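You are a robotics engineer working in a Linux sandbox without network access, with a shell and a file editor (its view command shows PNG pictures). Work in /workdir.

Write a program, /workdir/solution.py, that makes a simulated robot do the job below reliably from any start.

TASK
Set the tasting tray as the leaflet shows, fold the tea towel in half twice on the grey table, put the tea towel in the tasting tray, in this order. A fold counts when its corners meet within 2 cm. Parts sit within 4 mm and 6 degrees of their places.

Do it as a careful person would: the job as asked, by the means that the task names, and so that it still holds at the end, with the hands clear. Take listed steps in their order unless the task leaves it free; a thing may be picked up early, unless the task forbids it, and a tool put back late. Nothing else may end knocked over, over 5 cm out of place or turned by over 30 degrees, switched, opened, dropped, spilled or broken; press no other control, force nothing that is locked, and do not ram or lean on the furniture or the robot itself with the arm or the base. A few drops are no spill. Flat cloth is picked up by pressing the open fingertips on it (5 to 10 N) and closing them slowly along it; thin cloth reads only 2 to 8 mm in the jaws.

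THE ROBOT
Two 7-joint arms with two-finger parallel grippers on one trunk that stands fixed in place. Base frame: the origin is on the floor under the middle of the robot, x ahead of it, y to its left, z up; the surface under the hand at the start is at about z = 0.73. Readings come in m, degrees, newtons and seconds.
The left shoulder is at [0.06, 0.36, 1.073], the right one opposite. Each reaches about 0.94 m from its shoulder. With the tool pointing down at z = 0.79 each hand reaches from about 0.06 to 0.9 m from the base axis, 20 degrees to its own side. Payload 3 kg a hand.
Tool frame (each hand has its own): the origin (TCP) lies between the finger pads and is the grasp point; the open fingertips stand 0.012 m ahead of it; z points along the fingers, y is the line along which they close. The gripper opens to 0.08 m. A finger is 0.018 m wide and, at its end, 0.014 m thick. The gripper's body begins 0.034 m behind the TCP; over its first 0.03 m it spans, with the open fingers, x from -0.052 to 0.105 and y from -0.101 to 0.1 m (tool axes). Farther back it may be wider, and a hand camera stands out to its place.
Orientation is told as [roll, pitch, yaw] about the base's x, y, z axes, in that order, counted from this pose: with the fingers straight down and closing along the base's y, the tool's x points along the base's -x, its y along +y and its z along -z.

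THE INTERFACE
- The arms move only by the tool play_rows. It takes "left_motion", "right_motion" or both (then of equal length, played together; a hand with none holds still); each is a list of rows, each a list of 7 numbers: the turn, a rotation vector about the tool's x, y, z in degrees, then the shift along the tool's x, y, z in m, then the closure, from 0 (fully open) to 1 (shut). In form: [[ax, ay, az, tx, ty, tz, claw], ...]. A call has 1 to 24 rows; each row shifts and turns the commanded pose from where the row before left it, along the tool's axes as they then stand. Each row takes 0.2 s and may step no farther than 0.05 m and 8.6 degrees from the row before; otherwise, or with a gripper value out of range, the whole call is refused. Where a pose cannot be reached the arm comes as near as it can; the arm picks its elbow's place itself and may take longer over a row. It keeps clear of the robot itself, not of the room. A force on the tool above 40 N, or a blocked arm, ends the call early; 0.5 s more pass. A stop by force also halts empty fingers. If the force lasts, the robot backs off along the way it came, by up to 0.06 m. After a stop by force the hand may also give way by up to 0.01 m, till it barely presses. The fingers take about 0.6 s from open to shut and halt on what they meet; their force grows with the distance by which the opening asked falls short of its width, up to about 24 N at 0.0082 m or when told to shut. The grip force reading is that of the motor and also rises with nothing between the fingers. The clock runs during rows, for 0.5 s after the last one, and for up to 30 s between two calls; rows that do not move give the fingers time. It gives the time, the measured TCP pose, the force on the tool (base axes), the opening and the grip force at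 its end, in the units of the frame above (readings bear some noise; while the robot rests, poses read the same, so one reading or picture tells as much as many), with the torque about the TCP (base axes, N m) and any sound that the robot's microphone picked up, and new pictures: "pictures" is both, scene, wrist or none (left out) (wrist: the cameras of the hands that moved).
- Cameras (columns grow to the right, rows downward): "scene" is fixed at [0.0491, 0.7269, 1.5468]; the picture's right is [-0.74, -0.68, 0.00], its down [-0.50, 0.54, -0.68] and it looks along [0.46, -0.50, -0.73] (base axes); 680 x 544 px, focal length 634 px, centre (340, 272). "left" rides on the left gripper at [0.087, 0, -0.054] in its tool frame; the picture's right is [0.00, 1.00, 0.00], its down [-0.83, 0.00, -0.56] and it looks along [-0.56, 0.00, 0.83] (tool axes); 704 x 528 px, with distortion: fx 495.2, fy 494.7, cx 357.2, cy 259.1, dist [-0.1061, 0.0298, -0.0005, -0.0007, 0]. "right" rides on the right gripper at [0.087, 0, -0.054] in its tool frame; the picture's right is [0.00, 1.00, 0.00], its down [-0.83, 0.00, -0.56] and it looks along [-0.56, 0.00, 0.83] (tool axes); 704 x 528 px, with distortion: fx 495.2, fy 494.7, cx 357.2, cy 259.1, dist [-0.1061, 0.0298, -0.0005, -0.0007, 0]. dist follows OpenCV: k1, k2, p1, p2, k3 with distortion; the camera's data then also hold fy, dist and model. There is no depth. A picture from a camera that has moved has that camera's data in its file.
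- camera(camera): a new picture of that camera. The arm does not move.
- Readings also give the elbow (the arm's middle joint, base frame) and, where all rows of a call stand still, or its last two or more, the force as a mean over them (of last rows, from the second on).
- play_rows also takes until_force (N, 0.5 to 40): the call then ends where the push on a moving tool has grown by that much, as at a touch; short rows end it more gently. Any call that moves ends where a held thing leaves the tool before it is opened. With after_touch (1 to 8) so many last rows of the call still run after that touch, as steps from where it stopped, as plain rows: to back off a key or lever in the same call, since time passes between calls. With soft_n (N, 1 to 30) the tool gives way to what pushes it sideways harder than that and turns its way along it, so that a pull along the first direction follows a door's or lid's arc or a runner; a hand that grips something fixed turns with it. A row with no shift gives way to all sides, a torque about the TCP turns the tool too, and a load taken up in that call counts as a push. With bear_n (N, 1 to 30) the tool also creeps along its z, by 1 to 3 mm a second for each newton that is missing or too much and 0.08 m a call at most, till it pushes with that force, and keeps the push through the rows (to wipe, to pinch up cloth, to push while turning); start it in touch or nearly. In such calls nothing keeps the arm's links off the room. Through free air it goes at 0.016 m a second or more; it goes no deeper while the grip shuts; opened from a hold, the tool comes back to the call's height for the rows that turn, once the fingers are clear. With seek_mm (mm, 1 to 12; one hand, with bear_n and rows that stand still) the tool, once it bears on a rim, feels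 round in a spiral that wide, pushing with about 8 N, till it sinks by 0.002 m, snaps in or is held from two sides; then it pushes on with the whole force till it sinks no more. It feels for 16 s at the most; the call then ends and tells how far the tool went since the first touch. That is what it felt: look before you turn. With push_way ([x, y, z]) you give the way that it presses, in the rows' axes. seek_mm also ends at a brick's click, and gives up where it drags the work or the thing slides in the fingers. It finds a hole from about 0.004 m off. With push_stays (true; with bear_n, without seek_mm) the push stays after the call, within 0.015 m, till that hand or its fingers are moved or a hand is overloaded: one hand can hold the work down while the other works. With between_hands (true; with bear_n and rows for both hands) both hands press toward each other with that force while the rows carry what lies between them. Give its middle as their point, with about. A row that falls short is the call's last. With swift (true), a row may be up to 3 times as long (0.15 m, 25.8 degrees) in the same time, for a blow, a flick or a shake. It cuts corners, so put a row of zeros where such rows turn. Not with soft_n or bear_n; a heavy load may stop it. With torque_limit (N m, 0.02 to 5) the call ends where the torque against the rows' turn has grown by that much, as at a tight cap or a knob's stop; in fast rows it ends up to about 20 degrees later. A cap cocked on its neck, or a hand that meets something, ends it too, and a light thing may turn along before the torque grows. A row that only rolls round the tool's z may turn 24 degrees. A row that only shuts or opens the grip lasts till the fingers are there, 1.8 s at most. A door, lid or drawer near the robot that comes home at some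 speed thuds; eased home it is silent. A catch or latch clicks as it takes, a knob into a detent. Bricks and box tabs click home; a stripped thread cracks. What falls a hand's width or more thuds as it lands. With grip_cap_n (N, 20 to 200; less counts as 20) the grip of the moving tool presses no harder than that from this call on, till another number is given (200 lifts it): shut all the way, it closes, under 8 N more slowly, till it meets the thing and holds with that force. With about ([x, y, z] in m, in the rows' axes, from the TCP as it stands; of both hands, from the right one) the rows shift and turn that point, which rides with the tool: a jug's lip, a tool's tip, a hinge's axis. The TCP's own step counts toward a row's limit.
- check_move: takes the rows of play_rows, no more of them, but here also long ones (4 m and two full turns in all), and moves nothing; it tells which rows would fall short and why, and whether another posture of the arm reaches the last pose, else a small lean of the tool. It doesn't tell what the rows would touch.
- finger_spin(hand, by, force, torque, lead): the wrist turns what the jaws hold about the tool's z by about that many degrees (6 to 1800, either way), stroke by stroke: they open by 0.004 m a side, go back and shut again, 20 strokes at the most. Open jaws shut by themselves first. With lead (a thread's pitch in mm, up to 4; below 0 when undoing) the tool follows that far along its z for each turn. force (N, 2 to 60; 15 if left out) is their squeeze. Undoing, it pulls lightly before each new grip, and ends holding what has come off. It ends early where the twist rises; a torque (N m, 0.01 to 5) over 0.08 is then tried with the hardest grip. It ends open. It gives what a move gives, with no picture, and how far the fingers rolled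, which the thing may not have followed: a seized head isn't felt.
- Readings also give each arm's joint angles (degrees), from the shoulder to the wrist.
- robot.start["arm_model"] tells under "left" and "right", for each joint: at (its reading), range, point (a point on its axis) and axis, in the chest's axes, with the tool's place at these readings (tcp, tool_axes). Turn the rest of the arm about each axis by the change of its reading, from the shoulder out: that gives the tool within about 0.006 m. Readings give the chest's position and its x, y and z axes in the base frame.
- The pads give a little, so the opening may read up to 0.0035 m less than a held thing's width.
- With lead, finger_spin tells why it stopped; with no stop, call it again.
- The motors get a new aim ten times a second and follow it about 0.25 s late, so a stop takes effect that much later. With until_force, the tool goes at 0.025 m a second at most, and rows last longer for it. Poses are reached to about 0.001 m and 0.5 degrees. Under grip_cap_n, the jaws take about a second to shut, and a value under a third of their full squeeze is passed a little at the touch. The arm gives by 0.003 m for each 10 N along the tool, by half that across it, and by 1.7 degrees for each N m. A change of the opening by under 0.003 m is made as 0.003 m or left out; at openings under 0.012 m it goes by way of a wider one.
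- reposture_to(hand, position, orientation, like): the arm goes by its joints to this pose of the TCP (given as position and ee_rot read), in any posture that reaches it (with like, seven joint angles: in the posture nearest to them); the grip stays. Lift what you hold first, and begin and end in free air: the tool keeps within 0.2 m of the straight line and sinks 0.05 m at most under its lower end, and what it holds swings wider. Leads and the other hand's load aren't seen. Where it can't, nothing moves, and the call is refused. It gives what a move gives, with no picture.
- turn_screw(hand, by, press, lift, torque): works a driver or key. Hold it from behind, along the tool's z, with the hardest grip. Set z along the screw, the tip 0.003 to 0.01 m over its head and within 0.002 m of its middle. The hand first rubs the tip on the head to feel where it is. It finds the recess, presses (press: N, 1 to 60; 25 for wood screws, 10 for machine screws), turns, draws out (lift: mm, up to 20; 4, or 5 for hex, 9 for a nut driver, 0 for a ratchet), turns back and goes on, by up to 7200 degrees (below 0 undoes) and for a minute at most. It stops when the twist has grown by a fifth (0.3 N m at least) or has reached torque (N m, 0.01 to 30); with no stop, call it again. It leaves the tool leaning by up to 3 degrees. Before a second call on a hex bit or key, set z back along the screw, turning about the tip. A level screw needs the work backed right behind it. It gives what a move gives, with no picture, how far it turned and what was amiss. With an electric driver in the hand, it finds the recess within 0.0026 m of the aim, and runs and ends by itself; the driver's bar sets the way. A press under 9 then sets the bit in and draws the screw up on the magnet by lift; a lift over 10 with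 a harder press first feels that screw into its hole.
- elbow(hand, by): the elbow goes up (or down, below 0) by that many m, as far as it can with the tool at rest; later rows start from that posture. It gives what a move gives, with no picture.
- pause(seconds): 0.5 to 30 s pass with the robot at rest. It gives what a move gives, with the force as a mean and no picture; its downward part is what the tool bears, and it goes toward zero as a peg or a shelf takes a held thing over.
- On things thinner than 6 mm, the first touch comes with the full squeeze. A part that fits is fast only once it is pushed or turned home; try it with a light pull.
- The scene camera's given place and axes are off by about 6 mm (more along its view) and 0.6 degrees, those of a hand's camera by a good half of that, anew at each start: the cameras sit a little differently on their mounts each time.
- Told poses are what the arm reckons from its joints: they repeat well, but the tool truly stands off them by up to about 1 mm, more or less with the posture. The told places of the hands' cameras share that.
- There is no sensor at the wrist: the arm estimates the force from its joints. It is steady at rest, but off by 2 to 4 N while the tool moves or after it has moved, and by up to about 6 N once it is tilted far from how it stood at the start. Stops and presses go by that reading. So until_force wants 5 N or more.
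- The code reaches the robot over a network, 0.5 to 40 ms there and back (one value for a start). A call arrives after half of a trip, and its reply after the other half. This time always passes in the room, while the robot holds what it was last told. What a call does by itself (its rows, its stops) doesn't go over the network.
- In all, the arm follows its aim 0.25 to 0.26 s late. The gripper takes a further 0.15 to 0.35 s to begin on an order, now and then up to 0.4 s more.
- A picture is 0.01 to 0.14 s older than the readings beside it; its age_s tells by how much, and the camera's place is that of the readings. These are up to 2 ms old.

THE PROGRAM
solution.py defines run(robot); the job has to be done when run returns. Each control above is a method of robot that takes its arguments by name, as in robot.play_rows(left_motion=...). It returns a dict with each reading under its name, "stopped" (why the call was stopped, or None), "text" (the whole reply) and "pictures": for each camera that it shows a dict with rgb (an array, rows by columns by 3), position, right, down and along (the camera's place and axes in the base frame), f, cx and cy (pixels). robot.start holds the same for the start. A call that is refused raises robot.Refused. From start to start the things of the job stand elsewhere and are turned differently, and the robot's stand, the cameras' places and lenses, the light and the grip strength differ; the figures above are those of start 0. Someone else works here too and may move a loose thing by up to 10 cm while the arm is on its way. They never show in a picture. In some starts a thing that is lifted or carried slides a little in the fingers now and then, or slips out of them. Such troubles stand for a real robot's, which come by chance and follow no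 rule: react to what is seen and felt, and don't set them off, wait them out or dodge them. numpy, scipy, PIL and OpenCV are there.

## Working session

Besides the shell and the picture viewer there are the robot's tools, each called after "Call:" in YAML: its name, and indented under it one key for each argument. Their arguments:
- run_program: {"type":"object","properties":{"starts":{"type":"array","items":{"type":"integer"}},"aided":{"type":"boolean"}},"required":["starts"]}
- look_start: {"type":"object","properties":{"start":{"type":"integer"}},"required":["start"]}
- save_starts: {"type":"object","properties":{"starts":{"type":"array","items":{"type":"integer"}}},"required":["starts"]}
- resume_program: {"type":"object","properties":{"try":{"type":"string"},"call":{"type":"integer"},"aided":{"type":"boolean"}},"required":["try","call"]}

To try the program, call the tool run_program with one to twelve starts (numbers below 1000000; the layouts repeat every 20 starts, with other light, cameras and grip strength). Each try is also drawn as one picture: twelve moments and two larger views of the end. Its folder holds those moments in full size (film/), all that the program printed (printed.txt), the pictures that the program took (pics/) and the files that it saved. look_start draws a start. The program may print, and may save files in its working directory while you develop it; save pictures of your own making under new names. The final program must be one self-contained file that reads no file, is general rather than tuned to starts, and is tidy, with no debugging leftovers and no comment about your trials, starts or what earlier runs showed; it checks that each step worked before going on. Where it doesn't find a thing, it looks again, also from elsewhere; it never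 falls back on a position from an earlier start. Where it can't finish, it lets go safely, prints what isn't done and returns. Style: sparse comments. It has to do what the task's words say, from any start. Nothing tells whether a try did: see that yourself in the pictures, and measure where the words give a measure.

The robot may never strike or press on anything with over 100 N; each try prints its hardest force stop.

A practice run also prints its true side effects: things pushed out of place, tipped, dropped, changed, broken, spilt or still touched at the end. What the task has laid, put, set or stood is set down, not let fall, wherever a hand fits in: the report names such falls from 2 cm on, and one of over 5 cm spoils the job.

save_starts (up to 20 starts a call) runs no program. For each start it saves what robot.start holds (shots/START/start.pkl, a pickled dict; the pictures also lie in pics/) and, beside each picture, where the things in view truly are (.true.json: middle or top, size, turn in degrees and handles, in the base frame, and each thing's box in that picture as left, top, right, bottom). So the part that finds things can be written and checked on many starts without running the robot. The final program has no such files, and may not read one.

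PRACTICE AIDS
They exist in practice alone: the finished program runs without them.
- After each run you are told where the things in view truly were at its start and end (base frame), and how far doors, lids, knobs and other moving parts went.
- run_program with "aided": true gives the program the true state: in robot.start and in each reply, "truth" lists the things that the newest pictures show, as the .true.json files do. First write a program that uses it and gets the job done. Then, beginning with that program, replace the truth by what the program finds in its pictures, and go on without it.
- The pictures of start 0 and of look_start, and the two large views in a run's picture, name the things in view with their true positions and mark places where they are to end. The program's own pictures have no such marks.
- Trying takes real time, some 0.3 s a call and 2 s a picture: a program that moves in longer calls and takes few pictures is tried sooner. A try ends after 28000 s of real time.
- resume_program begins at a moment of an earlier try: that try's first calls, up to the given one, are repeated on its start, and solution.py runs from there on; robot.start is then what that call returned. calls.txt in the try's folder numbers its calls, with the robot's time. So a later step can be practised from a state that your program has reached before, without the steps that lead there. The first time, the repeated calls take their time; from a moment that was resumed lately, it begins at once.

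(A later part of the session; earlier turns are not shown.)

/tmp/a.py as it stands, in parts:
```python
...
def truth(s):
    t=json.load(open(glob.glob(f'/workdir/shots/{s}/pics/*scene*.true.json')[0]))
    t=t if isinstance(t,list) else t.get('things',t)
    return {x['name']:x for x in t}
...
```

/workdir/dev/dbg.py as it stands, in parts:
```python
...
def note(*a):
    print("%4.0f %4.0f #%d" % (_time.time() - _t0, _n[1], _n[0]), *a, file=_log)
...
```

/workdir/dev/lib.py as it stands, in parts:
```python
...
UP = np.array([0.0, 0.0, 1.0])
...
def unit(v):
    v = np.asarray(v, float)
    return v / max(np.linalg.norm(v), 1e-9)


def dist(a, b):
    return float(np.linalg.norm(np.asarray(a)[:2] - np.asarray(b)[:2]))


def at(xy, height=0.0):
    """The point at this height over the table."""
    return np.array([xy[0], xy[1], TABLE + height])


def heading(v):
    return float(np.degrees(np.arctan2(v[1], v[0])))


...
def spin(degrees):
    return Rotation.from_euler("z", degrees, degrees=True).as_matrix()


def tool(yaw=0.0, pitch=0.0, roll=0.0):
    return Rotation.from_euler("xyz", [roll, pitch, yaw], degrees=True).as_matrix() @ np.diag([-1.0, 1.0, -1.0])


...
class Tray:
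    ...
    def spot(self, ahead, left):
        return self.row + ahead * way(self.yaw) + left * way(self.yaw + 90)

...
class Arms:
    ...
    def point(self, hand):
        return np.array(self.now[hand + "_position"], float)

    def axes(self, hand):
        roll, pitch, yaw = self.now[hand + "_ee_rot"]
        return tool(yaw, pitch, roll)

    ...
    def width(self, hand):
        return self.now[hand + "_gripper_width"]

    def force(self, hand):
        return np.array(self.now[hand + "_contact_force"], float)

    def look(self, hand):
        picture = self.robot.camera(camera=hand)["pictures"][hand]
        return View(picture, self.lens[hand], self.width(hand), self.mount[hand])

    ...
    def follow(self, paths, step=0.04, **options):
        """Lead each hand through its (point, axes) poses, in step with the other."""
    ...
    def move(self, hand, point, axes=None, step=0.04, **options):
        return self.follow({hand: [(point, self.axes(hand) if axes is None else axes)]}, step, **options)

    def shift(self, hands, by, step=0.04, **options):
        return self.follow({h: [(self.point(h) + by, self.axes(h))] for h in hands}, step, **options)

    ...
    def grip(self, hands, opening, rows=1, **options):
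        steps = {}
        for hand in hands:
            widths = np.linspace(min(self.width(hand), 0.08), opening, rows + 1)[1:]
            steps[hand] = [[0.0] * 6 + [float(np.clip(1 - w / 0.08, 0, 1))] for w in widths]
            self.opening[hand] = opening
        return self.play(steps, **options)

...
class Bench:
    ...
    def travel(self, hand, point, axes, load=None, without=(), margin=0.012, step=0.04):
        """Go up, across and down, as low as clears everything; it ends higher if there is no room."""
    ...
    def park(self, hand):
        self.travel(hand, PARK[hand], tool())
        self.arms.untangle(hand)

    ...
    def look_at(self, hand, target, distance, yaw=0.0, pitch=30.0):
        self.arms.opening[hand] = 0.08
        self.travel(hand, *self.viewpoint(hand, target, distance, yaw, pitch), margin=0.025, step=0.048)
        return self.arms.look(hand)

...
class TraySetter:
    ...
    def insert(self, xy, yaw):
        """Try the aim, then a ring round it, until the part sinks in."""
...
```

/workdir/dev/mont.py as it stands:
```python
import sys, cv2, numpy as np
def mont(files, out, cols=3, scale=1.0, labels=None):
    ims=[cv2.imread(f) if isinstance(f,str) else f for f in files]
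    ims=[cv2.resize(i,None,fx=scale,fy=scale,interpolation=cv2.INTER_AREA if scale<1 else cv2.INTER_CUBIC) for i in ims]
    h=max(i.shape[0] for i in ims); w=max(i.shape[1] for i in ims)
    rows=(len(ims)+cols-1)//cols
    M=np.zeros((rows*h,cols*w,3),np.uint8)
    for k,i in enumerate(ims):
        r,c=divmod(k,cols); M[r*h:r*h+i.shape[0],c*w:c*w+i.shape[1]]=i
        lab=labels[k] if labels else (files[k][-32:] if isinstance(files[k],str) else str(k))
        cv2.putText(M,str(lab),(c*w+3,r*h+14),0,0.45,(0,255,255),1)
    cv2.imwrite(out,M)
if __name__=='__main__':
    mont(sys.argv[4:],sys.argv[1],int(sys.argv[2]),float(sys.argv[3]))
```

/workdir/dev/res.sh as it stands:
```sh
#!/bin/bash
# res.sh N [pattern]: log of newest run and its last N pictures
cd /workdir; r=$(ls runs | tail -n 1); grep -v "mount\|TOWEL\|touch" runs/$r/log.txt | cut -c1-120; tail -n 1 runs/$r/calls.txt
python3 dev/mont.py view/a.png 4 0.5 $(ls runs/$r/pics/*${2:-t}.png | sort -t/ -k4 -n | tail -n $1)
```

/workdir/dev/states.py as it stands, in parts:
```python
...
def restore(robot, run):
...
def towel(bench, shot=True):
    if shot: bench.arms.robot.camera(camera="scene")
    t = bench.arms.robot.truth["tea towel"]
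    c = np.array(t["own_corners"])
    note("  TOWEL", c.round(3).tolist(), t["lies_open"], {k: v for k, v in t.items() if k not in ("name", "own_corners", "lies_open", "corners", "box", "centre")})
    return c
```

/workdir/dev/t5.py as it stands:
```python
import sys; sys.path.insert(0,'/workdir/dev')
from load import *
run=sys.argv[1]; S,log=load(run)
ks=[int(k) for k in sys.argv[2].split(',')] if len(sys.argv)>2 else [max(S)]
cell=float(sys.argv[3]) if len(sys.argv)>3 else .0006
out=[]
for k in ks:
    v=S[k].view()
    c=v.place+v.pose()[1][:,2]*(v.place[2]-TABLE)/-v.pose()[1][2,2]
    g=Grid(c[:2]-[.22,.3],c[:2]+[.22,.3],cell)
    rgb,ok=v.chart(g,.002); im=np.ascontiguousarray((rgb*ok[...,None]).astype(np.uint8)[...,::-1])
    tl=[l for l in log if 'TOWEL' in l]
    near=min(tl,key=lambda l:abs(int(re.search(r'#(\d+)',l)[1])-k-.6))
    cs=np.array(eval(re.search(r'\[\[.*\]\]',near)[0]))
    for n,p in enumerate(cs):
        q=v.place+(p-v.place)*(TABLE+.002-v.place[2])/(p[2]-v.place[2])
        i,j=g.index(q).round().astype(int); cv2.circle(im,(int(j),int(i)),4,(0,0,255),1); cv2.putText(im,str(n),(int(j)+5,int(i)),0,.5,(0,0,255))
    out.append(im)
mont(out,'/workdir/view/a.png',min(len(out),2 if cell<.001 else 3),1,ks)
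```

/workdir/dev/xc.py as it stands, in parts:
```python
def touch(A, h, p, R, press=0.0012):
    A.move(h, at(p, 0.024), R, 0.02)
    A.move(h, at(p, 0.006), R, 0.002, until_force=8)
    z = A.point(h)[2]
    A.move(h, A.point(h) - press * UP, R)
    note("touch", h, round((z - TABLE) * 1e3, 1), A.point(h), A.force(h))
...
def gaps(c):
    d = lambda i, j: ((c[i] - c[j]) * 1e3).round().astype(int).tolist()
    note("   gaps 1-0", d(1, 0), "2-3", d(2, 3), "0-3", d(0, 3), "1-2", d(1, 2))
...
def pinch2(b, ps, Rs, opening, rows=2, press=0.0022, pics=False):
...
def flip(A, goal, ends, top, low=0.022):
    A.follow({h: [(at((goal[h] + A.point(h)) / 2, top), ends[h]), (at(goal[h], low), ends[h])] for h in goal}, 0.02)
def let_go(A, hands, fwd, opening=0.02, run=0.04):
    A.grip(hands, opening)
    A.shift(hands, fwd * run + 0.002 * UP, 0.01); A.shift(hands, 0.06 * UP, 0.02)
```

View /workdir/view/a.png

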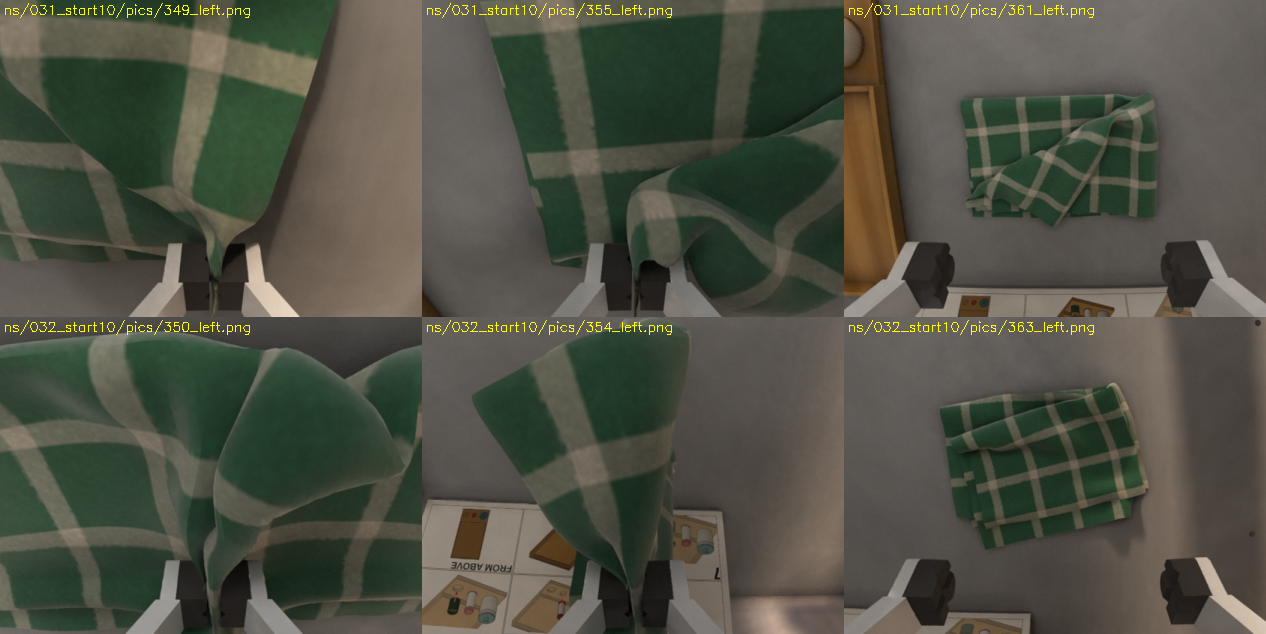

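```bash
cd /workdir
cat > dev/x1.py <<'E'
def run(robot):
    b = restore(robot, "012_start10"); A = b.arms
    c = towel(b)
    h = "right"
    b.park("left")
    p = np.array([min(c[2][0], c[3][0]) - 0.013, min(c[2][1], c[3][1]) + 0.016, 0])
    R = tool(180)
    A.opening[h] = 0.05
    b.travel(h, at(p, 0.05), tool(170)); touch(A, h, p, R, 0.0022); A.look(h)
    for w in (0.04, 0.032, 0.024, 0.016, 0.0):
        A.grip([h], w); A.look(h); c = np.array(A.robot.truth["tea towel"]["own_corners"])
        note(w, A.width(h), A.force(h), ((c[2] - A.point(h)) * 1e3).round(), ((c[3] - A.point(h)) * 1e3).round())
    A.shift([h], 0.02 * UP, 0.005); A.look(h); c = np.array(A.robot.truth["tea towel"]["own_corners"])
    note(w, A.width(h), A.force(h), ((c[2] - A.point(h)) * 1e3).round(), ((c[3] - A.point(h)) * 1e3).round())
E
./mk dev/dbg.py dev/states.py dev/xc.py dev/x1.py
cat > dev/crop.py <<'E'
import sys,glob,cv2
sys.path.insert(0,'/workdir/dev')
from mont import mont
import os
run=sorted(os.listdir('/workdir/runs'))[-1] if sys.argv[1]=='-' else sys.argv[1]
fs=sorted(glob.glob(f'/workdir/runs/{run}/pics/*t.png'),key=lambda f:int(os.path.basename(f).split('_')[0]))[-int(sys.argv[2]):]
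mont([cv2.imread(f)[300:,185:535] for f in fs],'/workdir/view/a.png',4,1,[os.path.basename(f) for f in fs])
E
```

```text
(no output)
```

Call:
resume_program:
  try: "030_start10"
  call: 295
  aided: true

```text
start 10: the program ran to its end; ended at 388 s after 21 calls; force stops 0; side effects: tea towel is still touched; picture: runs/033_start10/film.png
truly, at the start (base frame, m): tasting cup middle [0.517, -0.201, 0.763], turned 97.0 degrees; infuser basket middle [0.658, -0.103, 0.757], turned 104.0 degrees; cup lid middle [0.678, -0.198, 0.743], turned -150.0 degrees; sand timer middle [0.733, -0.061, 0.772], turned 48.0 degrees; leaf caddy middle [0.437, 0.041, 0.753], turned 37.0 degrees; caddy lid middle [0.521, -0.041, 0.742], turned -85.0 degrees; tea towel middle [0.586, 0.219, 0.749], its own corners [[0.465, 0.155, 0.731], [0.557, 0.153, 0.731], [0.699, 0.324, 0.731], [0.644, 0.186, 0.731]], 20% lying open; grey table top [0.68, -0.035, 0.73], turned -90.0 degrees; tasting tray top [0.643, -0.365, 0.736], turned -90.0 degrees; tasting tray middle [0.595, -0.365, 0.744], turned -90.0 degrees; tasting tray leaflet middle [0.874, -0.035, 0.863], turned -90.0 degrees
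truly, at the end (base frame, m): tasting cup middle [0.458, -0.3, 0.769], turned 136.0 degrees; infuser basket middle [0.459, -0.299, 0.787], turned 114.0 degrees; cup lid middle [0.46, -0.299, 0.821], turned -150.0 degrees; sand timer middle [0.459, -0.373, 0.778], turned -32.0 degrees; leaf caddy middle [0.459, -0.437, 0.759], turned -14.0 degrees; caddy lid middle [0.458, -0.437, 0.787], turned -15.0 degrees; tea towel middle [0.588, 0.033, 0.734], its own corners [[0.649, 0.249, 0.739], [0.647, 0.251, 0.74], [0.667, -0.159, 0.748], [0.66, -0.16, 0.762]], 49% lying open; grey table top [0.68, -0.035, 0.73], turned -90.0 degrees; tasting tray top [0.643, -0.365, 0.736], turned -90.0 degrees; tasting tray middle [0.595, -0.365, 0.744], turned -90.0 degrees; tasting tray leaflet middle [0.874, -0.035, 0.863], turned -90.0 degrees
```

```bash
cd /workdir; dev/res.sh 1; python3 dev/crop.py - 7
```

```text
  16  379 #11 0.04 0.0395 [-0.8 -0.5  7.3] [ 24. -19. -14.] [ 13. -14.  -9.]
  20  381 #13 0.032 0.029 [-1.9 -1.1  7.7] [ 19. -14. -14.] [ 12. -13.  -4.]
  24  382 #15 0.024 0.0224 [-1.  -0.7  7.7] [ 18. -13. -14.] [12. -9.  0.]
  27  384 #17 0.016 0.0161 [-1.8 -1.7  7.8] [ 18.  -8. -14.] [12. -6. -1.]
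  31  386 #19 0.0 0.0053 [-2.9 -2.5  8.1] [ 18.  -3. -14.] [12. -4.  0.]
  35  388 #21 0.0 0.0046 [-1.3 -0.5  0.3] [ 19.  -2. -14.] [12. -3.  0.]
316 387.8 s camera
```

View /workdir/view/a.png

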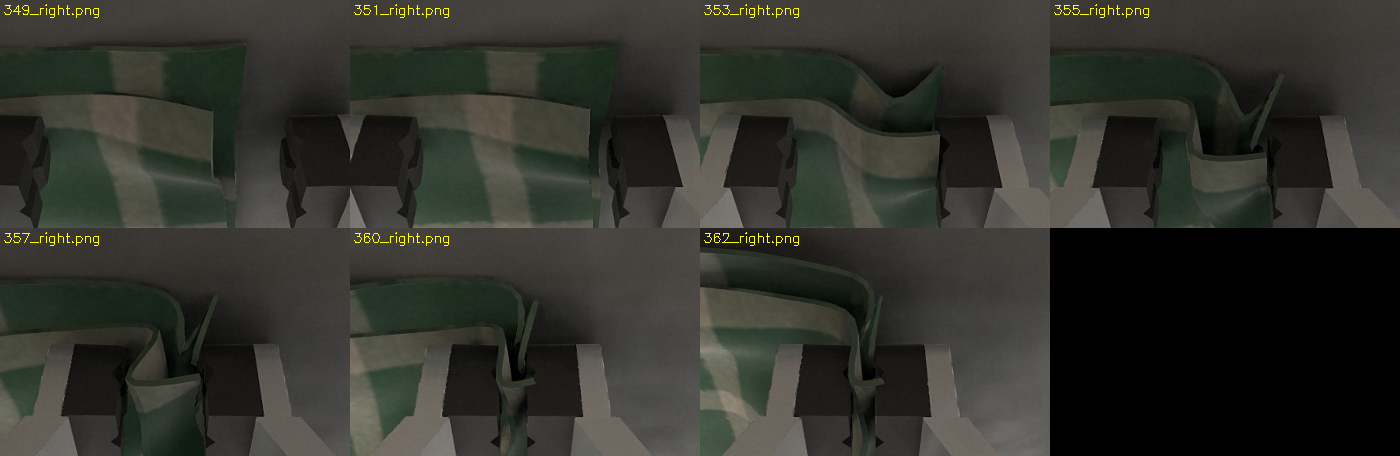

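```bash
cd /workdir
cat >> dev/xc.py <<'E'
def unpinch(A, hands, opening, z=0.0125):
    A.follow({h: [(at(A.point(h), z), A.axes(h))] for h in hands}, 0.004)
    note("unpinch", [A.force(h)[2] for h in hands])
    A.grip(hands, opening, 3); A.shift(hands, 0.06 * UP, 0.02)
def packet(b):
    b.look_at("left", at(towel(b).mean(0) * 0.3 + 0.7 * np.array(b.arms.robot.truth["tea towel"]["centre"])), 0.35); c = towel(b); gaps(c)
    note("SPREAD", round(max(np.linalg.norm(p - q) for p in c for q in c) * 1e3), round(max(dist(p, q) for p in c for q in c) * 1e3))
E
cat > dev/xa.py <<'E'
def run(robot):
    b = restore(robot, "012_start10"); A = b.arms
    c = towel(b); h = "left"
    e = unit((c[0] + c[1] - c[2] - c[3]) * [1, 1, 0]); f = np.cross(e, UP); R = tool(heading(f))
    end, far = (c[0] + c[1]) / 2, (c[2] + c[3]) / 2
    if MODE == "A":
        if not pinch2(b, {h: end - 0.075 * f - 0.016 * e}, {h: R}, 0.05, 3, pics=True): return
        gaps(towel(b))
        flip(A, {h: far - 0.075 * f + 0.03 * e}, {h: R}, 0.2, 0.028); gaps(towel(b)); A.look(h)
        let_go(A, [h], -e)
    if MODE == "G":
        if not pinch2(b, {h: end - 0.008 * f - 0.016 * e}, {h: R}, 0.05, 3, pics=True): return
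        c = towel(b); gaps(c); note("in hand", ((c[0] - A.point("left")) * 1e3).round(), ((c[1] - A.point("left")) * 1e3).round())
        g = far - 0.008 * f + 0.032 * e
        A.follow({h: [(at((end + far) / 2 - 0.07 * f, 0.2), spin(20) @ R), (at(g + 0.06 * e - 0.07 * f, 0.07), spin(20) @ R), (at(g, 0.026), R)]}, 0.02); gaps(towel(b)); A.look(h)
        let_go(A, [h], -e)
    if MODE == "B":
        if not pinch2(b, {h: end - 0.06 * f - 0.05 * e}, {h: R}, 0.06, 3, pics=True): return
        gaps(towel(b))
        top = far - 0.06 * f + 0.3 * e
        A.move(h, at(top, 0.42), step=0.03); gaps(towel(b))
        A.follow({h: [(at(top, 0.39), R), (at(top - 0.23 * e, 0.17), R)]}, 0.02); c = towel(b); gaps(c)
        g = (c[2] + c[3]) / 2 - 0.06 * f - 0.05 * e
        A.move(h, at(g, 0.024), step=0.02); gaps(towel(b)); A.look(h)
        unpinch(A, [h], 0.06, 0.0135)
    packet(b)
E
echo 'MODE="A"' > dev/m.py; ./mk dev/dbg.py dev/states.py dev/xc.py dev/m.py dev/xa.py
```

```text
(no output)
```

Call:
resume_program:
  try: "030_start10"
  call: 295
  aided: true

```text
start 10: the program ran to its end; ended at 398 s after 22 calls; force stops 0; side effects: none; picture: runs/034_start10/film.png
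truly, at the start (base frame, m): tasting cup middle [0.517, -0.201, 0.763], turned 97.0 degrees; infuser basket middle [0.658, -0.103, 0.757], turned 104.0 degrees; cup lid middle [0.678, -0.198, 0.743], turned -150.0 degrees; sand timer middle [0.733, -0.061, 0.772], turned 48.0 degrees; leaf caddy middle [0.437, 0.041, 0.753], turned 37.0 degrees; caddy lid middle [0.521, -0.041, 0.742], turned -85.0 degrees; tea towel middle [0.586, 0.219, 0.749], its own corners [[0.465, 0.155, 0.731], [0.557, 0.153, 0.731], [0.699, 0.324, 0.731], [0.644, 0.186, 0.731]], 20% lying open; grey table top [0.68, -0.035, 0.73], turned -90.0 degrees; tasting tray top [0.643, -0.365, 0.736], turned -90.0 degrees; tasting tray middle [0.595, -0.365, 0.744], turned -90.0 degrees; tasting tray leaflet middle [0.874, -0.035, 0.863], turned -90.0 degrees
truly, at the end (base frame, m): tasting cup middle [0.458, -0.3, 0.769], turned 136.0 degrees; infuser basket middle [0.459, -0.299, 0.787], turned 114.0 degrees; cup lid middle [0.46, -0.299, 0.821], turned -150.0 degrees; sand timer middle [0.459, -0.373, 0.778], turned -32.0 degrees; leaf caddy middle [0.459, -0.437, 0.759], turned -14.0 degrees; caddy lid middle [0.458, -0.437, 0.787], turned -15.0 degrees; tea towel middle [0.591, -0.068, 0.736], its own corners [[0.663, -0.187, 0.734], [0.666, -0.166, 0.736], [0.671, -0.163, 0.731], [0.661, -0.159, 0.733]], 26% lying open; grey table top [0.68, -0.035, 0.73], turned -90.0 degrees; tasting tray top [0.643, -0.365, 0.736], turned -90.0 degrees; tasting tray leaflet middle [0.874, -0.035, 0.863], turned -90.0 degrees; tasting tray middle [0.595, -0.365, 0.744], turned -90.0 degrees
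```

```bash
cd /workdir; dev/res.sh 1; echo 'MODE="G"' > dev/m.py; ./mk dev/dbg.py dev/states.py dev/xc.py dev/m.py dev/xa.py
```

```text
  19  381 #10 pinch2 [0.0042] [0.0032]
  20  381 #11    gaps 1-0 [-5, 1, -22] 2-3 [12, -6, -1] 0-3 [-28, 429, 29] 1-2 [-45, 436, 8]
  31  388 #14    gaps 1-0 [-9, 10, -13] 2-3 [12, -4, -4] 0-3 [-7, 43, 37] 1-2 [-28, 57, 28]
  45  398 #22    gaps 1-0 [3, 21, 2] 2-3 [10, -4, -2] 0-3 [2, -28, 1] 1-2 [-5, -3, 5]
  45  398 #22 SPREAD 28 28
317 397.9 s camera
```

Call:
resume_program:
  try: "030_start10"
  call: 295
  aided: true

```text
start 10: the program ran to its end; ended at 390 s after 22 calls; force stops 0; side effects: none; picture: runs/035_start10/film.png
truly, at the start (base frame, m): tasting cup middle [0.517, -0.201, 0.763], turned 97.0 degrees; infuser basket middle [0.658, -0.103, 0.757], turned 104.0 degrees; cup lid middle [0.678, -0.198, 0.743], turned -150.0 degrees; sand timer middle [0.733, -0.061, 0.772], turned 48.0 degrees; leaf caddy middle [0.437, 0.041, 0.753], turned 37.0 degrees; caddy lid middle [0.521, -0.041, 0.742], turned -85.0 degrees; tea towel middle [0.586, 0.219, 0.749], its own corners [[0.465, 0.155, 0.731], [0.557, 0.153, 0.731], [0.699, 0.324, 0.731], [0.644, 0.186, 0.731]], 20% lying open; grey table top [0.68, -0.035, 0.73], turned -90.0 degrees; tasting tray top [0.643, -0.365, 0.736], turned -90.0 degrees; tasting tray middle [0.595, -0.365, 0.744], turned -90.0 degrees; tasting tray leaflet middle [0.874, -0.035, 0.863], turned -90.0 degrees
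truly, at the end (base frame, m): tasting cup middle [0.458, -0.3, 0.769], turned 136.0 degrees; infuser basket middle [0.459, -0.299, 0.787], turned 114.0 degrees; cup lid middle [0.46, -0.299, 0.821], turned -150.0 degrees; sand timer middle [0.459, -0.373, 0.778], turned -32.0 degrees; leaf caddy middle [0.459, -0.437, 0.759], turned -14.0 degrees; caddy lid middle [0.458, -0.437, 0.787], turned -15.0 degrees; tea towel middle [0.6, -0.063, 0.737], its own corners [[0.665, -0.178, 0.738], [0.661, -0.163, 0.752], [0.683, -0.163, 0.731], [0.676, -0.157, 0.733]], 26% lying open; grey table top [0.68, -0.035, 0.73], turned -90.0 degrees; tasting tray top [0.643, -0.365, 0.736], turned -90.0 degrees; tasting tray leaflet middle [0.874, -0.035, 0.863], turned -90.0 degrees; tasting tray middle [0.595, -0.365, 0.744], turned -90.0 degrees
```

```bash
cd /workdir; dev/res.sh 1; echo 'MODE="B"' > dev/m.py; ./mk dev/dbg.py dev/states.py dev/xc.py dev/m.py dev/xa.py
```

```text
  14  378 #10 pinch2 [0.0038] [0.0035]
  14  378 #11    gaps 1-0 [-4, 1, -8] 2-3 [12, -7, -1] 0-3 [-20, 398, 31] 1-2 [-36, 406, 24]
  14  378 #11 in hand [7. 1. 4.] [ 3.  2. -4.]
  28  385 #14    gaps 1-0 [-4, 0, -9] 2-3 [9, -6, -5] 0-3 [-10, 20, 24] 1-2 [-23, 26, 20]
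  38  390 #22    gaps 1-0 [-4, 15, 14] 2-3 [7, -6, -2] 0-3 [-11, -21, 5] 1-2 [-22, 0, 21]
  38  390 #22 SPREAD 30 24
317 390.4 s camera
```

Call:
resume_program:
  try: "030_start10"
  call: 295
  aided: true

```text
start 10: the program ran to its end; ended at 396 s after 25 calls; force stops 0; side effects: none; picture: runs/036_start10/film.png
truly, at the start (base frame, m): tasting cup middle [0.517, -0.201, 0.763], turned 97.0 degrees; infuser basket middle [0.658, -0.103, 0.757], turned 104.0 degrees; cup lid middle [0.678, -0.198, 0.743], turned -150.0 degrees; sand timer middle [0.733, -0.061, 0.772], turned 48.0 degrees; leaf caddy middle [0.437, 0.041, 0.753], turned 37.0 degrees; caddy lid middle [0.521, -0.041, 0.742], turned -85.0 degrees; tea towel middle [0.586, 0.219, 0.749], its own corners [[0.465, 0.155, 0.731], [0.557, 0.153, 0.731], [0.699, 0.324, 0.731], [0.644, 0.186, 0.731]], 20% lying open; grey table top [0.68, -0.035, 0.73], turned -90.0 degrees; tasting tray top [0.643, -0.365, 0.736], turned -90.0 degrees; tasting tray middle [0.595, -0.365, 0.744], turned -90.0 degrees; tasting tray leaflet middle [0.874, -0.035, 0.863], turned -90.0 degrees
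truly, at the end (base frame, m): tasting cup middle [0.458, -0.3, 0.769], turned 136.0 degrees; infuser basket middle [0.459, -0.299, 0.787], turned 114.0 degrees; cup lid middle [0.46, -0.299, 0.821], turned -150.0 degrees; sand timer middle [0.459, -0.373, 0.778], turned -32.0 degrees; leaf caddy middle [0.459, -0.437, 0.759], turned -14.0 degrees; caddy lid middle [0.458, -0.437, 0.787], turned -15.0 degrees; tea towel middle [0.59, 0.039, 0.741], its own corners [[0.649, 0.079, 0.742], [0.643, 0.033, 0.741], [0.649, 0.137, 0.731], [0.644, 0.153, 0.738]], 22% lying open; grey table top [0.68, -0.035, 0.73], turned -90.0 degrees; tasting tray top [0.643, -0.365, 0.736], turned -90.0 degrees; tasting tray leaflet middle [0.874, -0.035, 0.863], turned -90.0 degrees; tasting tray middle [0.595, -0.365, 0.744], turned -90.0 degrees
```

```bash
cd /workdir; dev/res.sh 1; python3 dev/mont.py view/a.png 3 0.55 $(for r in 034 035 036; do ls runs/$r*/pics/*t.png | tail -n 3; done)
```

```text
  17  377 #10 pinch2 [0.0032] [0.0032]
  18  377 #11    gaps 1-0 [-2, 7, -7] 2-3 [13, -8, -1] 0-3 [-12, 381, 12] 1-2 [-27, 396, 6]
  25  381 #13    gaps 1-0 [-2, -8, -34] 2-3 [18, 4, -20] 0-3 [16, 15, 358] 1-2 [-4, 3, 344]
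  34  385 #15    gaps 1-0 [-1, -8, -32] 2-3 [9, -15, -4] 0-3 [24, -225, 149] 1-2 [14, -218, 121]
  43  388 #17    gaps 1-0 [-2, -48, 2] 2-3 [11, -17, -6] 0-3 [6, -67, 3] 1-2 [-7, -98, 11]
  46  389 #19 unpinch [10.6]
  56  396 #25    gaps 1-0 [-6, -46, -1] 2-3 [5, -16, -7] 0-3 [5, -74, 4] 1-2 [-6, -104, 10]
  56  396 #25 SPREAD 120 120
320 395.6 s camera
```

View /workdir/view/a.png

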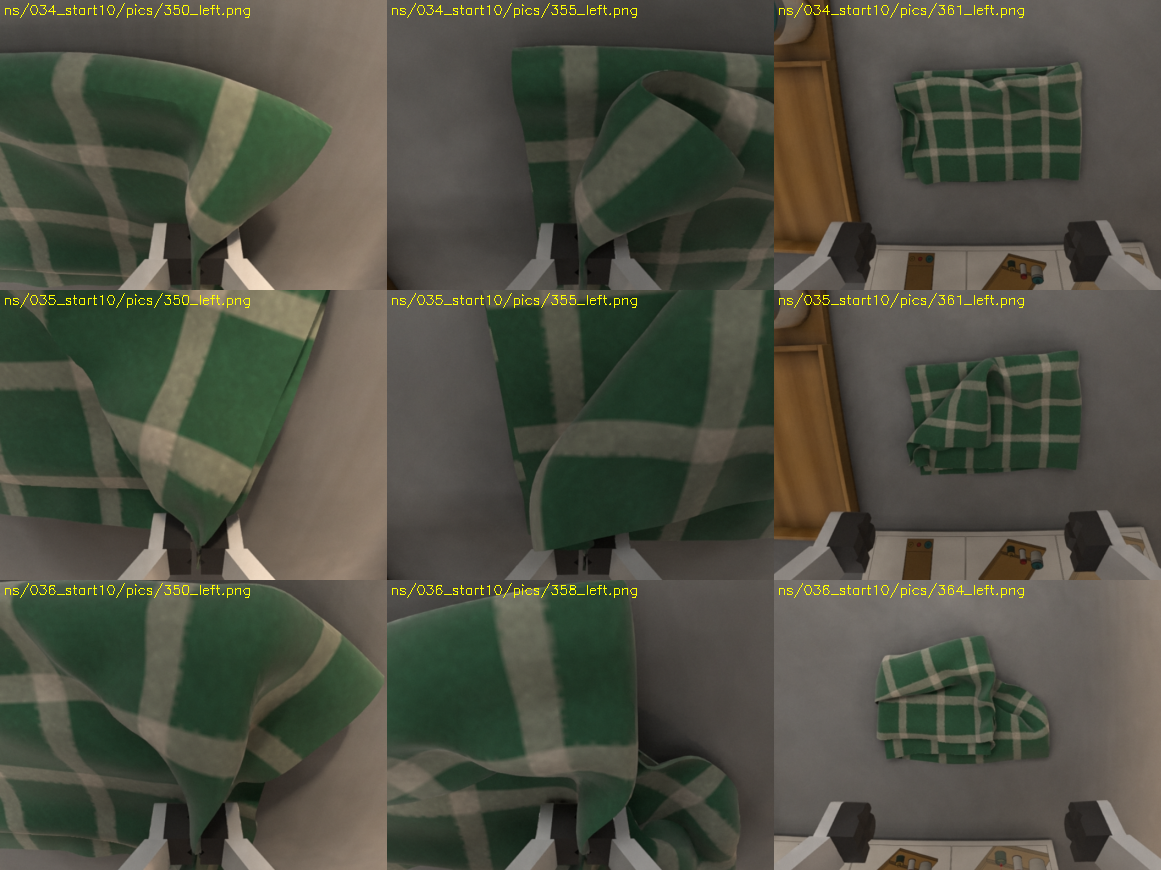

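```bash
cd /workdir
cat > dev/x1.py <<'E'
def run(robot):
    b = restore(robot, "012_start10"); A = b.arms
    c = towel(b); h = "right"; gaps(c)
    b.park("left")
    p = np.array([0.592, 0.043 - 0.018])
    if not pinch2(b, {h: p}, {h: tool(0)}, 0.06, 4, 0.003, pics=True): return
    gaps(towel(b))
    A.move(h, at(p - [0, 0.17], 0.21), step=0.02)
    A.move(h, at(p - [0, 0.17], 0.29), step=0.02); gaps(towel(b))
    R = tool(-90)
    A.move(h, at(b.tray.spot(0.10, 0), 0.29), R, 0.02); A.move(h, at(b.tray.spot(0.085, 0), 0.215), R, 0.02); gaps(towel(b)); A.look(h)
    A.move(h, at(b.tray.spot(0.262, 0), 0.036), R, 0.015); gaps(towel(b)); A.look(h)
    A.grip([h], 0.028); A.shift([h], np.array([0.04, 0, 0.016]), 0.01); A.shift([h], 0.06 * UP)
    b.look_at(h, at(b.tray.spot(0.17, 0)), 0.35); c = towel(b); gaps(c)
    note("SPREAD", round(max(np.linalg.norm(p - q) for p in c for q in c) * 1e3), round(max(dist(p, q) for p in c for q in c) * 1e3))
E
./mk dev/dbg.py dev/states.py dev/xc.py dev/x1.py; python3 dev/t5.py 034_start10; python3 - <<'E'
import cv2
a=cv2.imread('/workdir/view/a.png')[170:570,250:750]
cv2.imwrite('/workdir/view/b.png',a)
E
```

```text
(no output)
```

Call:
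resume_program:
  try: "034_start10"
  call: 317
  aided: true

```text
start 10: the program ran to its end; ended at 441 s after 28 calls; force stops 0; side effects: none; picture: runs/037_start10/film.png
truly, at the start (base frame, m): tasting cup middle [0.517, -0.201, 0.763], turned 97.0 degrees; infuser basket middle [0.658, -0.103, 0.757], turned 104.0 degrees; cup lid middle [0.678, -0.198, 0.743], turned -150.0 degrees; sand timer middle [0.733, -0.061, 0.772], turned 48.0 degrees; leaf caddy middle [0.437, 0.041, 0.753], turned 37.0 degrees; caddy lid middle [0.521, -0.041, 0.742], turned -85.0 degrees; tea towel middle [0.586, 0.219, 0.749], its own corners [[0.465, 0.155, 0.731], [0.557, 0.153, 0.731], [0.699, 0.324, 0.731], [0.644, 0.186, 0.731]], 20% lying open; grey table top [0.68, -0.035, 0.73], turned -90.0 degrees; tasting tray top [0.643, -0.365, 0.736], turned -90.0 degrees; tasting tray middle [0.595, -0.365, 0.744], turned -90.0 degrees; tasting tray leaflet middle [0.874, -0.035, 0.863], turned -90.0 degrees
truly, at the end (base frame, m): tasting cup middle [0.458, -0.3, 0.769], turned 136.0 degrees; infuser basket middle [0.459, -0.299, 0.787], turned 114.0 degrees; cup lid middle [0.46, -0.299, 0.821], turned -150.0 degrees; sand timer middle [0.459, -0.373, 0.778], turned -32.0 degrees; leaf caddy middle [0.459, -0.437, 0.759], turned -14.0 degrees; caddy lid middle [0.458, -0.437, 0.787], turned -15.0 degrees; tea towel middle [0.66, -0.354, 0.748], its own corners [[0.539, -0.415, 0.737], [0.562, -0.43, 0.737], [0.605, -0.381, 0.737], [0.573, -0.421, 0.737]], 24% lying open; grey table top [0.68, -0.035, 0.73], turned -90.0 degrees; tasting tray top [0.643, -0.365, 0.736], turned -90.0 degrees; tasting tray middle [0.595, -0.365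, 0.744], turned -90.0 degrees; tasting tray leaflet middle [0.874, -0.035, 0.863], turned -90.0 degrees
```

```bash
cd /workdir; dev/res.sh 1; r=$(ls runs | tail -n 1); python3 dev/mont.py view/a.png 4 0.5 view/b.png $(ls runs/$r/pics/*t.png | tail -n 4) $(ls runs/$r/pics/*e.png | tail -n 4 | head -n 3)
```

```text
  45    0 #3    gaps 1-0 [3, 21, 2] 2-3 [10, -4, -2] 0-3 [2, -28, 1] 1-2 [-5, -3, 5]
  70  421 #11 pinch2 [0.014] [0.0046]
  71  421 #12    gaps 1-0 [3, 22, 2] 2-3 [10, -5, -2] 0-3 [2, -29, 0] 1-2 [-5, -2, 4]
  85  425 #15    gaps 1-0 [4, 3, 18] 2-3 [-43, 43, -14] 0-3 [-3, -15, -27] 1-2 [44, -55, 5]
 100  430 #18    gaps 1-0 [-1, -6, 19] 2-3 [43, 34, -13] 0-3 [-12, 6, -27] 1-2 [-56, -34, 5]
 117  434 #21    gaps 1-0 [10, -8, 1] 2-3 [36, 41, 0] 0-3 [-37, 6, 0] 1-2 [-63, -43, 1]
 132  441 #28    gaps 1-0 [23, -15, 0] 2-3 [32, 40, 0] 0-3 [-34, 6, 0] 1-2 [-43, -49, 0]
 132  441 #28 SPREAD 74 74
345 440.7 s camera
```

View /workdir/view/a.png

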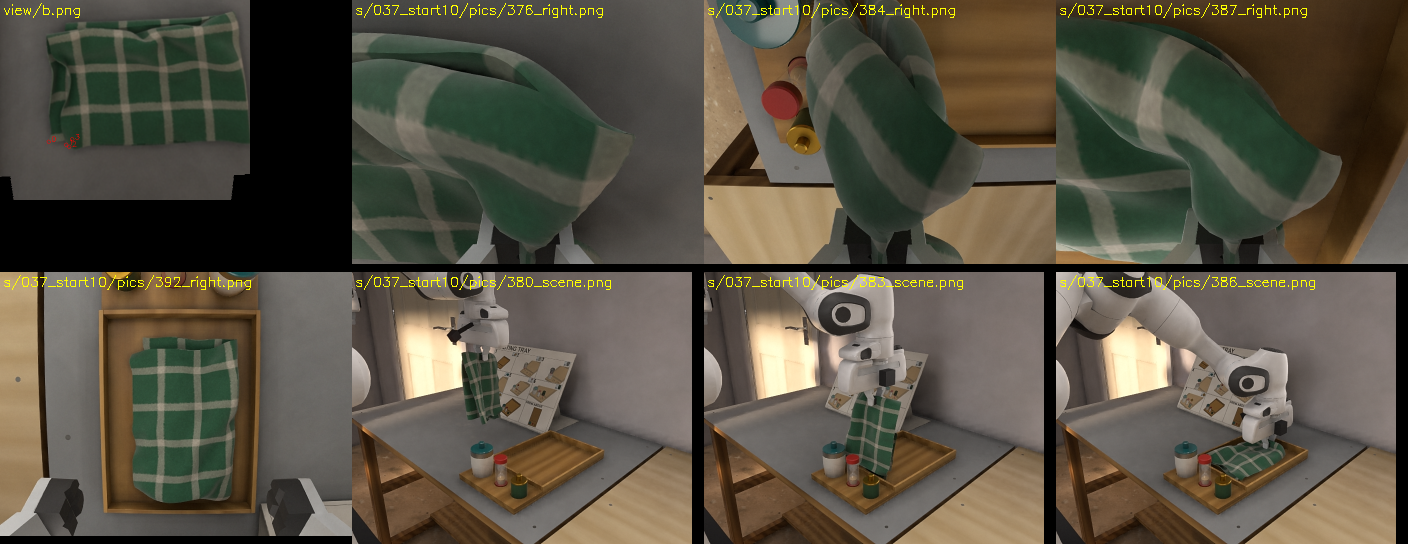

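```bash
cd /workdir
cat > dev/x1.py <<'E'
def spread(b, tag):
    c = towel(b)
    note(tag, "SPREAD", round(max(np.linalg.norm(p - q) for p in c for q in c) * 1e3), round(max(dist(p, q) for p in c for q in c) * 1e3), ((c[[3, 0, 1]] - c[2]) * 1e3).round().astype(int).tolist())
    return c
def run(robot):
    b = restore(robot, "012_start10"); A = b.arms
    c = spread(b, "start"); h = "right"
    b.park("left")
    p = np.array([0.667 - INSET, -0.187 + 0.025])
    if not pinch2(b, {h: p}, {h: tool(0)}, 0.065, 4, 0.003, pics=True): return
    spread(b, "pinched")
    A.move(h, at(p + [0, 0.17], 0.2), step=0.02)
    A.move(h, at(p + [0, 0.17], 0.29), step=0.02); spread(b, "hang")
    R = tool(90); side = 0.07 - INSET
    A.move(h, at(b.tray.spot(0.14, side), 0.29), R, 0.02); A.move(h, at(b.tray.spot(0.085, side), 0.21), R, 0.02); spread(b, "over"); A.look(h)
    A.move(h, at(b.tray.spot(0.262, side), 0.034), R, 0.015); spread(b, "laid"); A.look(h)
    A.move(h, at(b.tray.spot(0.262, side), 0.012), R, 0.002, until_force=8); A.shift([h], -0.002 * UP); note(A.point(h), A.force(h))
    A.grip([h], 0.06, 4); A.look(h); spread(b, "open"); A.shift([h], 0.06 * UP)
    b.look_at(h, at(b.tray.spot(0.17, 0)), 0.35); spread(b, "end")
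E
echo 'INSET=0.04' > dev/m.py; ./mk dev/dbg.py dev/states.py dev/xc.py dev/m.py dev/x1.py
```

```text
(no output)
```

Call:
resume_program:
  try: "034_start10"
  call: 317
  aided: true

```text
start 10: the program ran to its end; ended at 438 s after 31 calls; force stops 0; side effects: none; picture: runs/038_start10/film.png
truly, at the start (base frame, m): tasting cup middle [0.517, -0.201, 0.763], turned 97.0 degrees; infuser basket middle [0.658, -0.103, 0.757], turned 104.0 degrees; cup lid middle [0.678, -0.198, 0.743], turned -150.0 degrees; sand timer middle [0.733, -0.061, 0.772], turned 48.0 degrees; leaf caddy middle [0.437, 0.041, 0.753], turned 37.0 degrees; caddy lid middle [0.521, -0.041, 0.742], turned -85.0 degrees; tea towel middle [0.586, 0.219, 0.749], its own corners [[0.465, 0.155, 0.731], [0.557, 0.153, 0.731], [0.699, 0.324, 0.731], [0.644, 0.186, 0.731]], 20% lying open; grey table top [0.68, -0.035, 0.73], turned -90.0 degrees; tasting tray top [0.643, -0.365, 0.736], turned -90.0 degrees; tasting tray middle [0.595, -0.365, 0.744], turned -90.0 degrees; tasting tray leaflet middle [0.874, -0.035, 0.863], turned -90.0 degrees
truly, at the end (base frame, m): tasting cup middle [0.458, -0.3, 0.769], turned 136.0 degrees; infuser basket middle [0.459, -0.299, 0.787], turned 114.0 degrees; cup lid middle [0.46, -0.299, 0.821], turned -150.0 degrees; sand timer middle [0.459, -0.373, 0.778], turned -32.0 degrees; leaf caddy middle [0.459, -0.437, 0.759], turned -14.0 degrees; caddy lid middle [0.458, -0.437, 0.787], turned -15.0 degrees; tea towel middle [0.642, -0.359, 0.744], its own corners [[0.755, -0.309, 0.737], [0.745, -0.307, 0.742], [0.733, -0.298, 0.737], [0.73, -0.306, 0.742]], 24% lying open; grey table top [0.68, -0.035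, 0.73], turned -90.0 degrees; tasting tray top [0.643, -0.365, 0.736], turned -90.0 degrees; tasting tray middle [0.595, -0.365, 0.744], turned -90.0 degrees; tasting tray leaflet middle [0.874, -0.035, 0.863], turned -90.0 degrees
```

```bash
cd /workdir; dev/res.sh 1; r=$(ls runs | tail -n 1); python3 dev/mont.py view/a.png 4 0.5 $(ls runs/$r/pics/*t.png | tail -n 5) $(ls runs/$r/pics/*e.png | tail -n 5 | head -n 3)
```

```text
   2    0 #3 start SPREAD 28 28 [[-10, 4, 2], [-8, -24, 3], [-5, -3, 5]]
  27  415 #11 pinch2 [0.014] [0.0049]
  28  415 #12 pinched SPREAD 31 13 [[-8, 7, 1], [-8, -6, 12], [-6, 2, 30]]
  42  419 #15 hang SPREAD 32 13 [[-7, 7, 1], [-7, -6, 13], [-5, 3, 31]]
  58  425 #18 over SPREAD 27 16 [[-9, -6, 0], [6, -11, 11], [2, -9, 25]]
  71  429 #21 laid SPREAD 32 14 [[-6, -8, 4], [7, -12, 14], [2, -11, 30]]
  79  432 #24 [ 0.7204 -0.3386  0.7601] [-1.2 -1.8  6.5]
  88  434 #27 open SPREAD 32 31 [[-15, -3, 4], [16, -3, -2], [4, -4, 7]]
  93  438 #31 end SPREAD 26 25 [[-3, -8, 5], [22, -11, 0], [12, -9, 5]]
348 438.4 s camera
```

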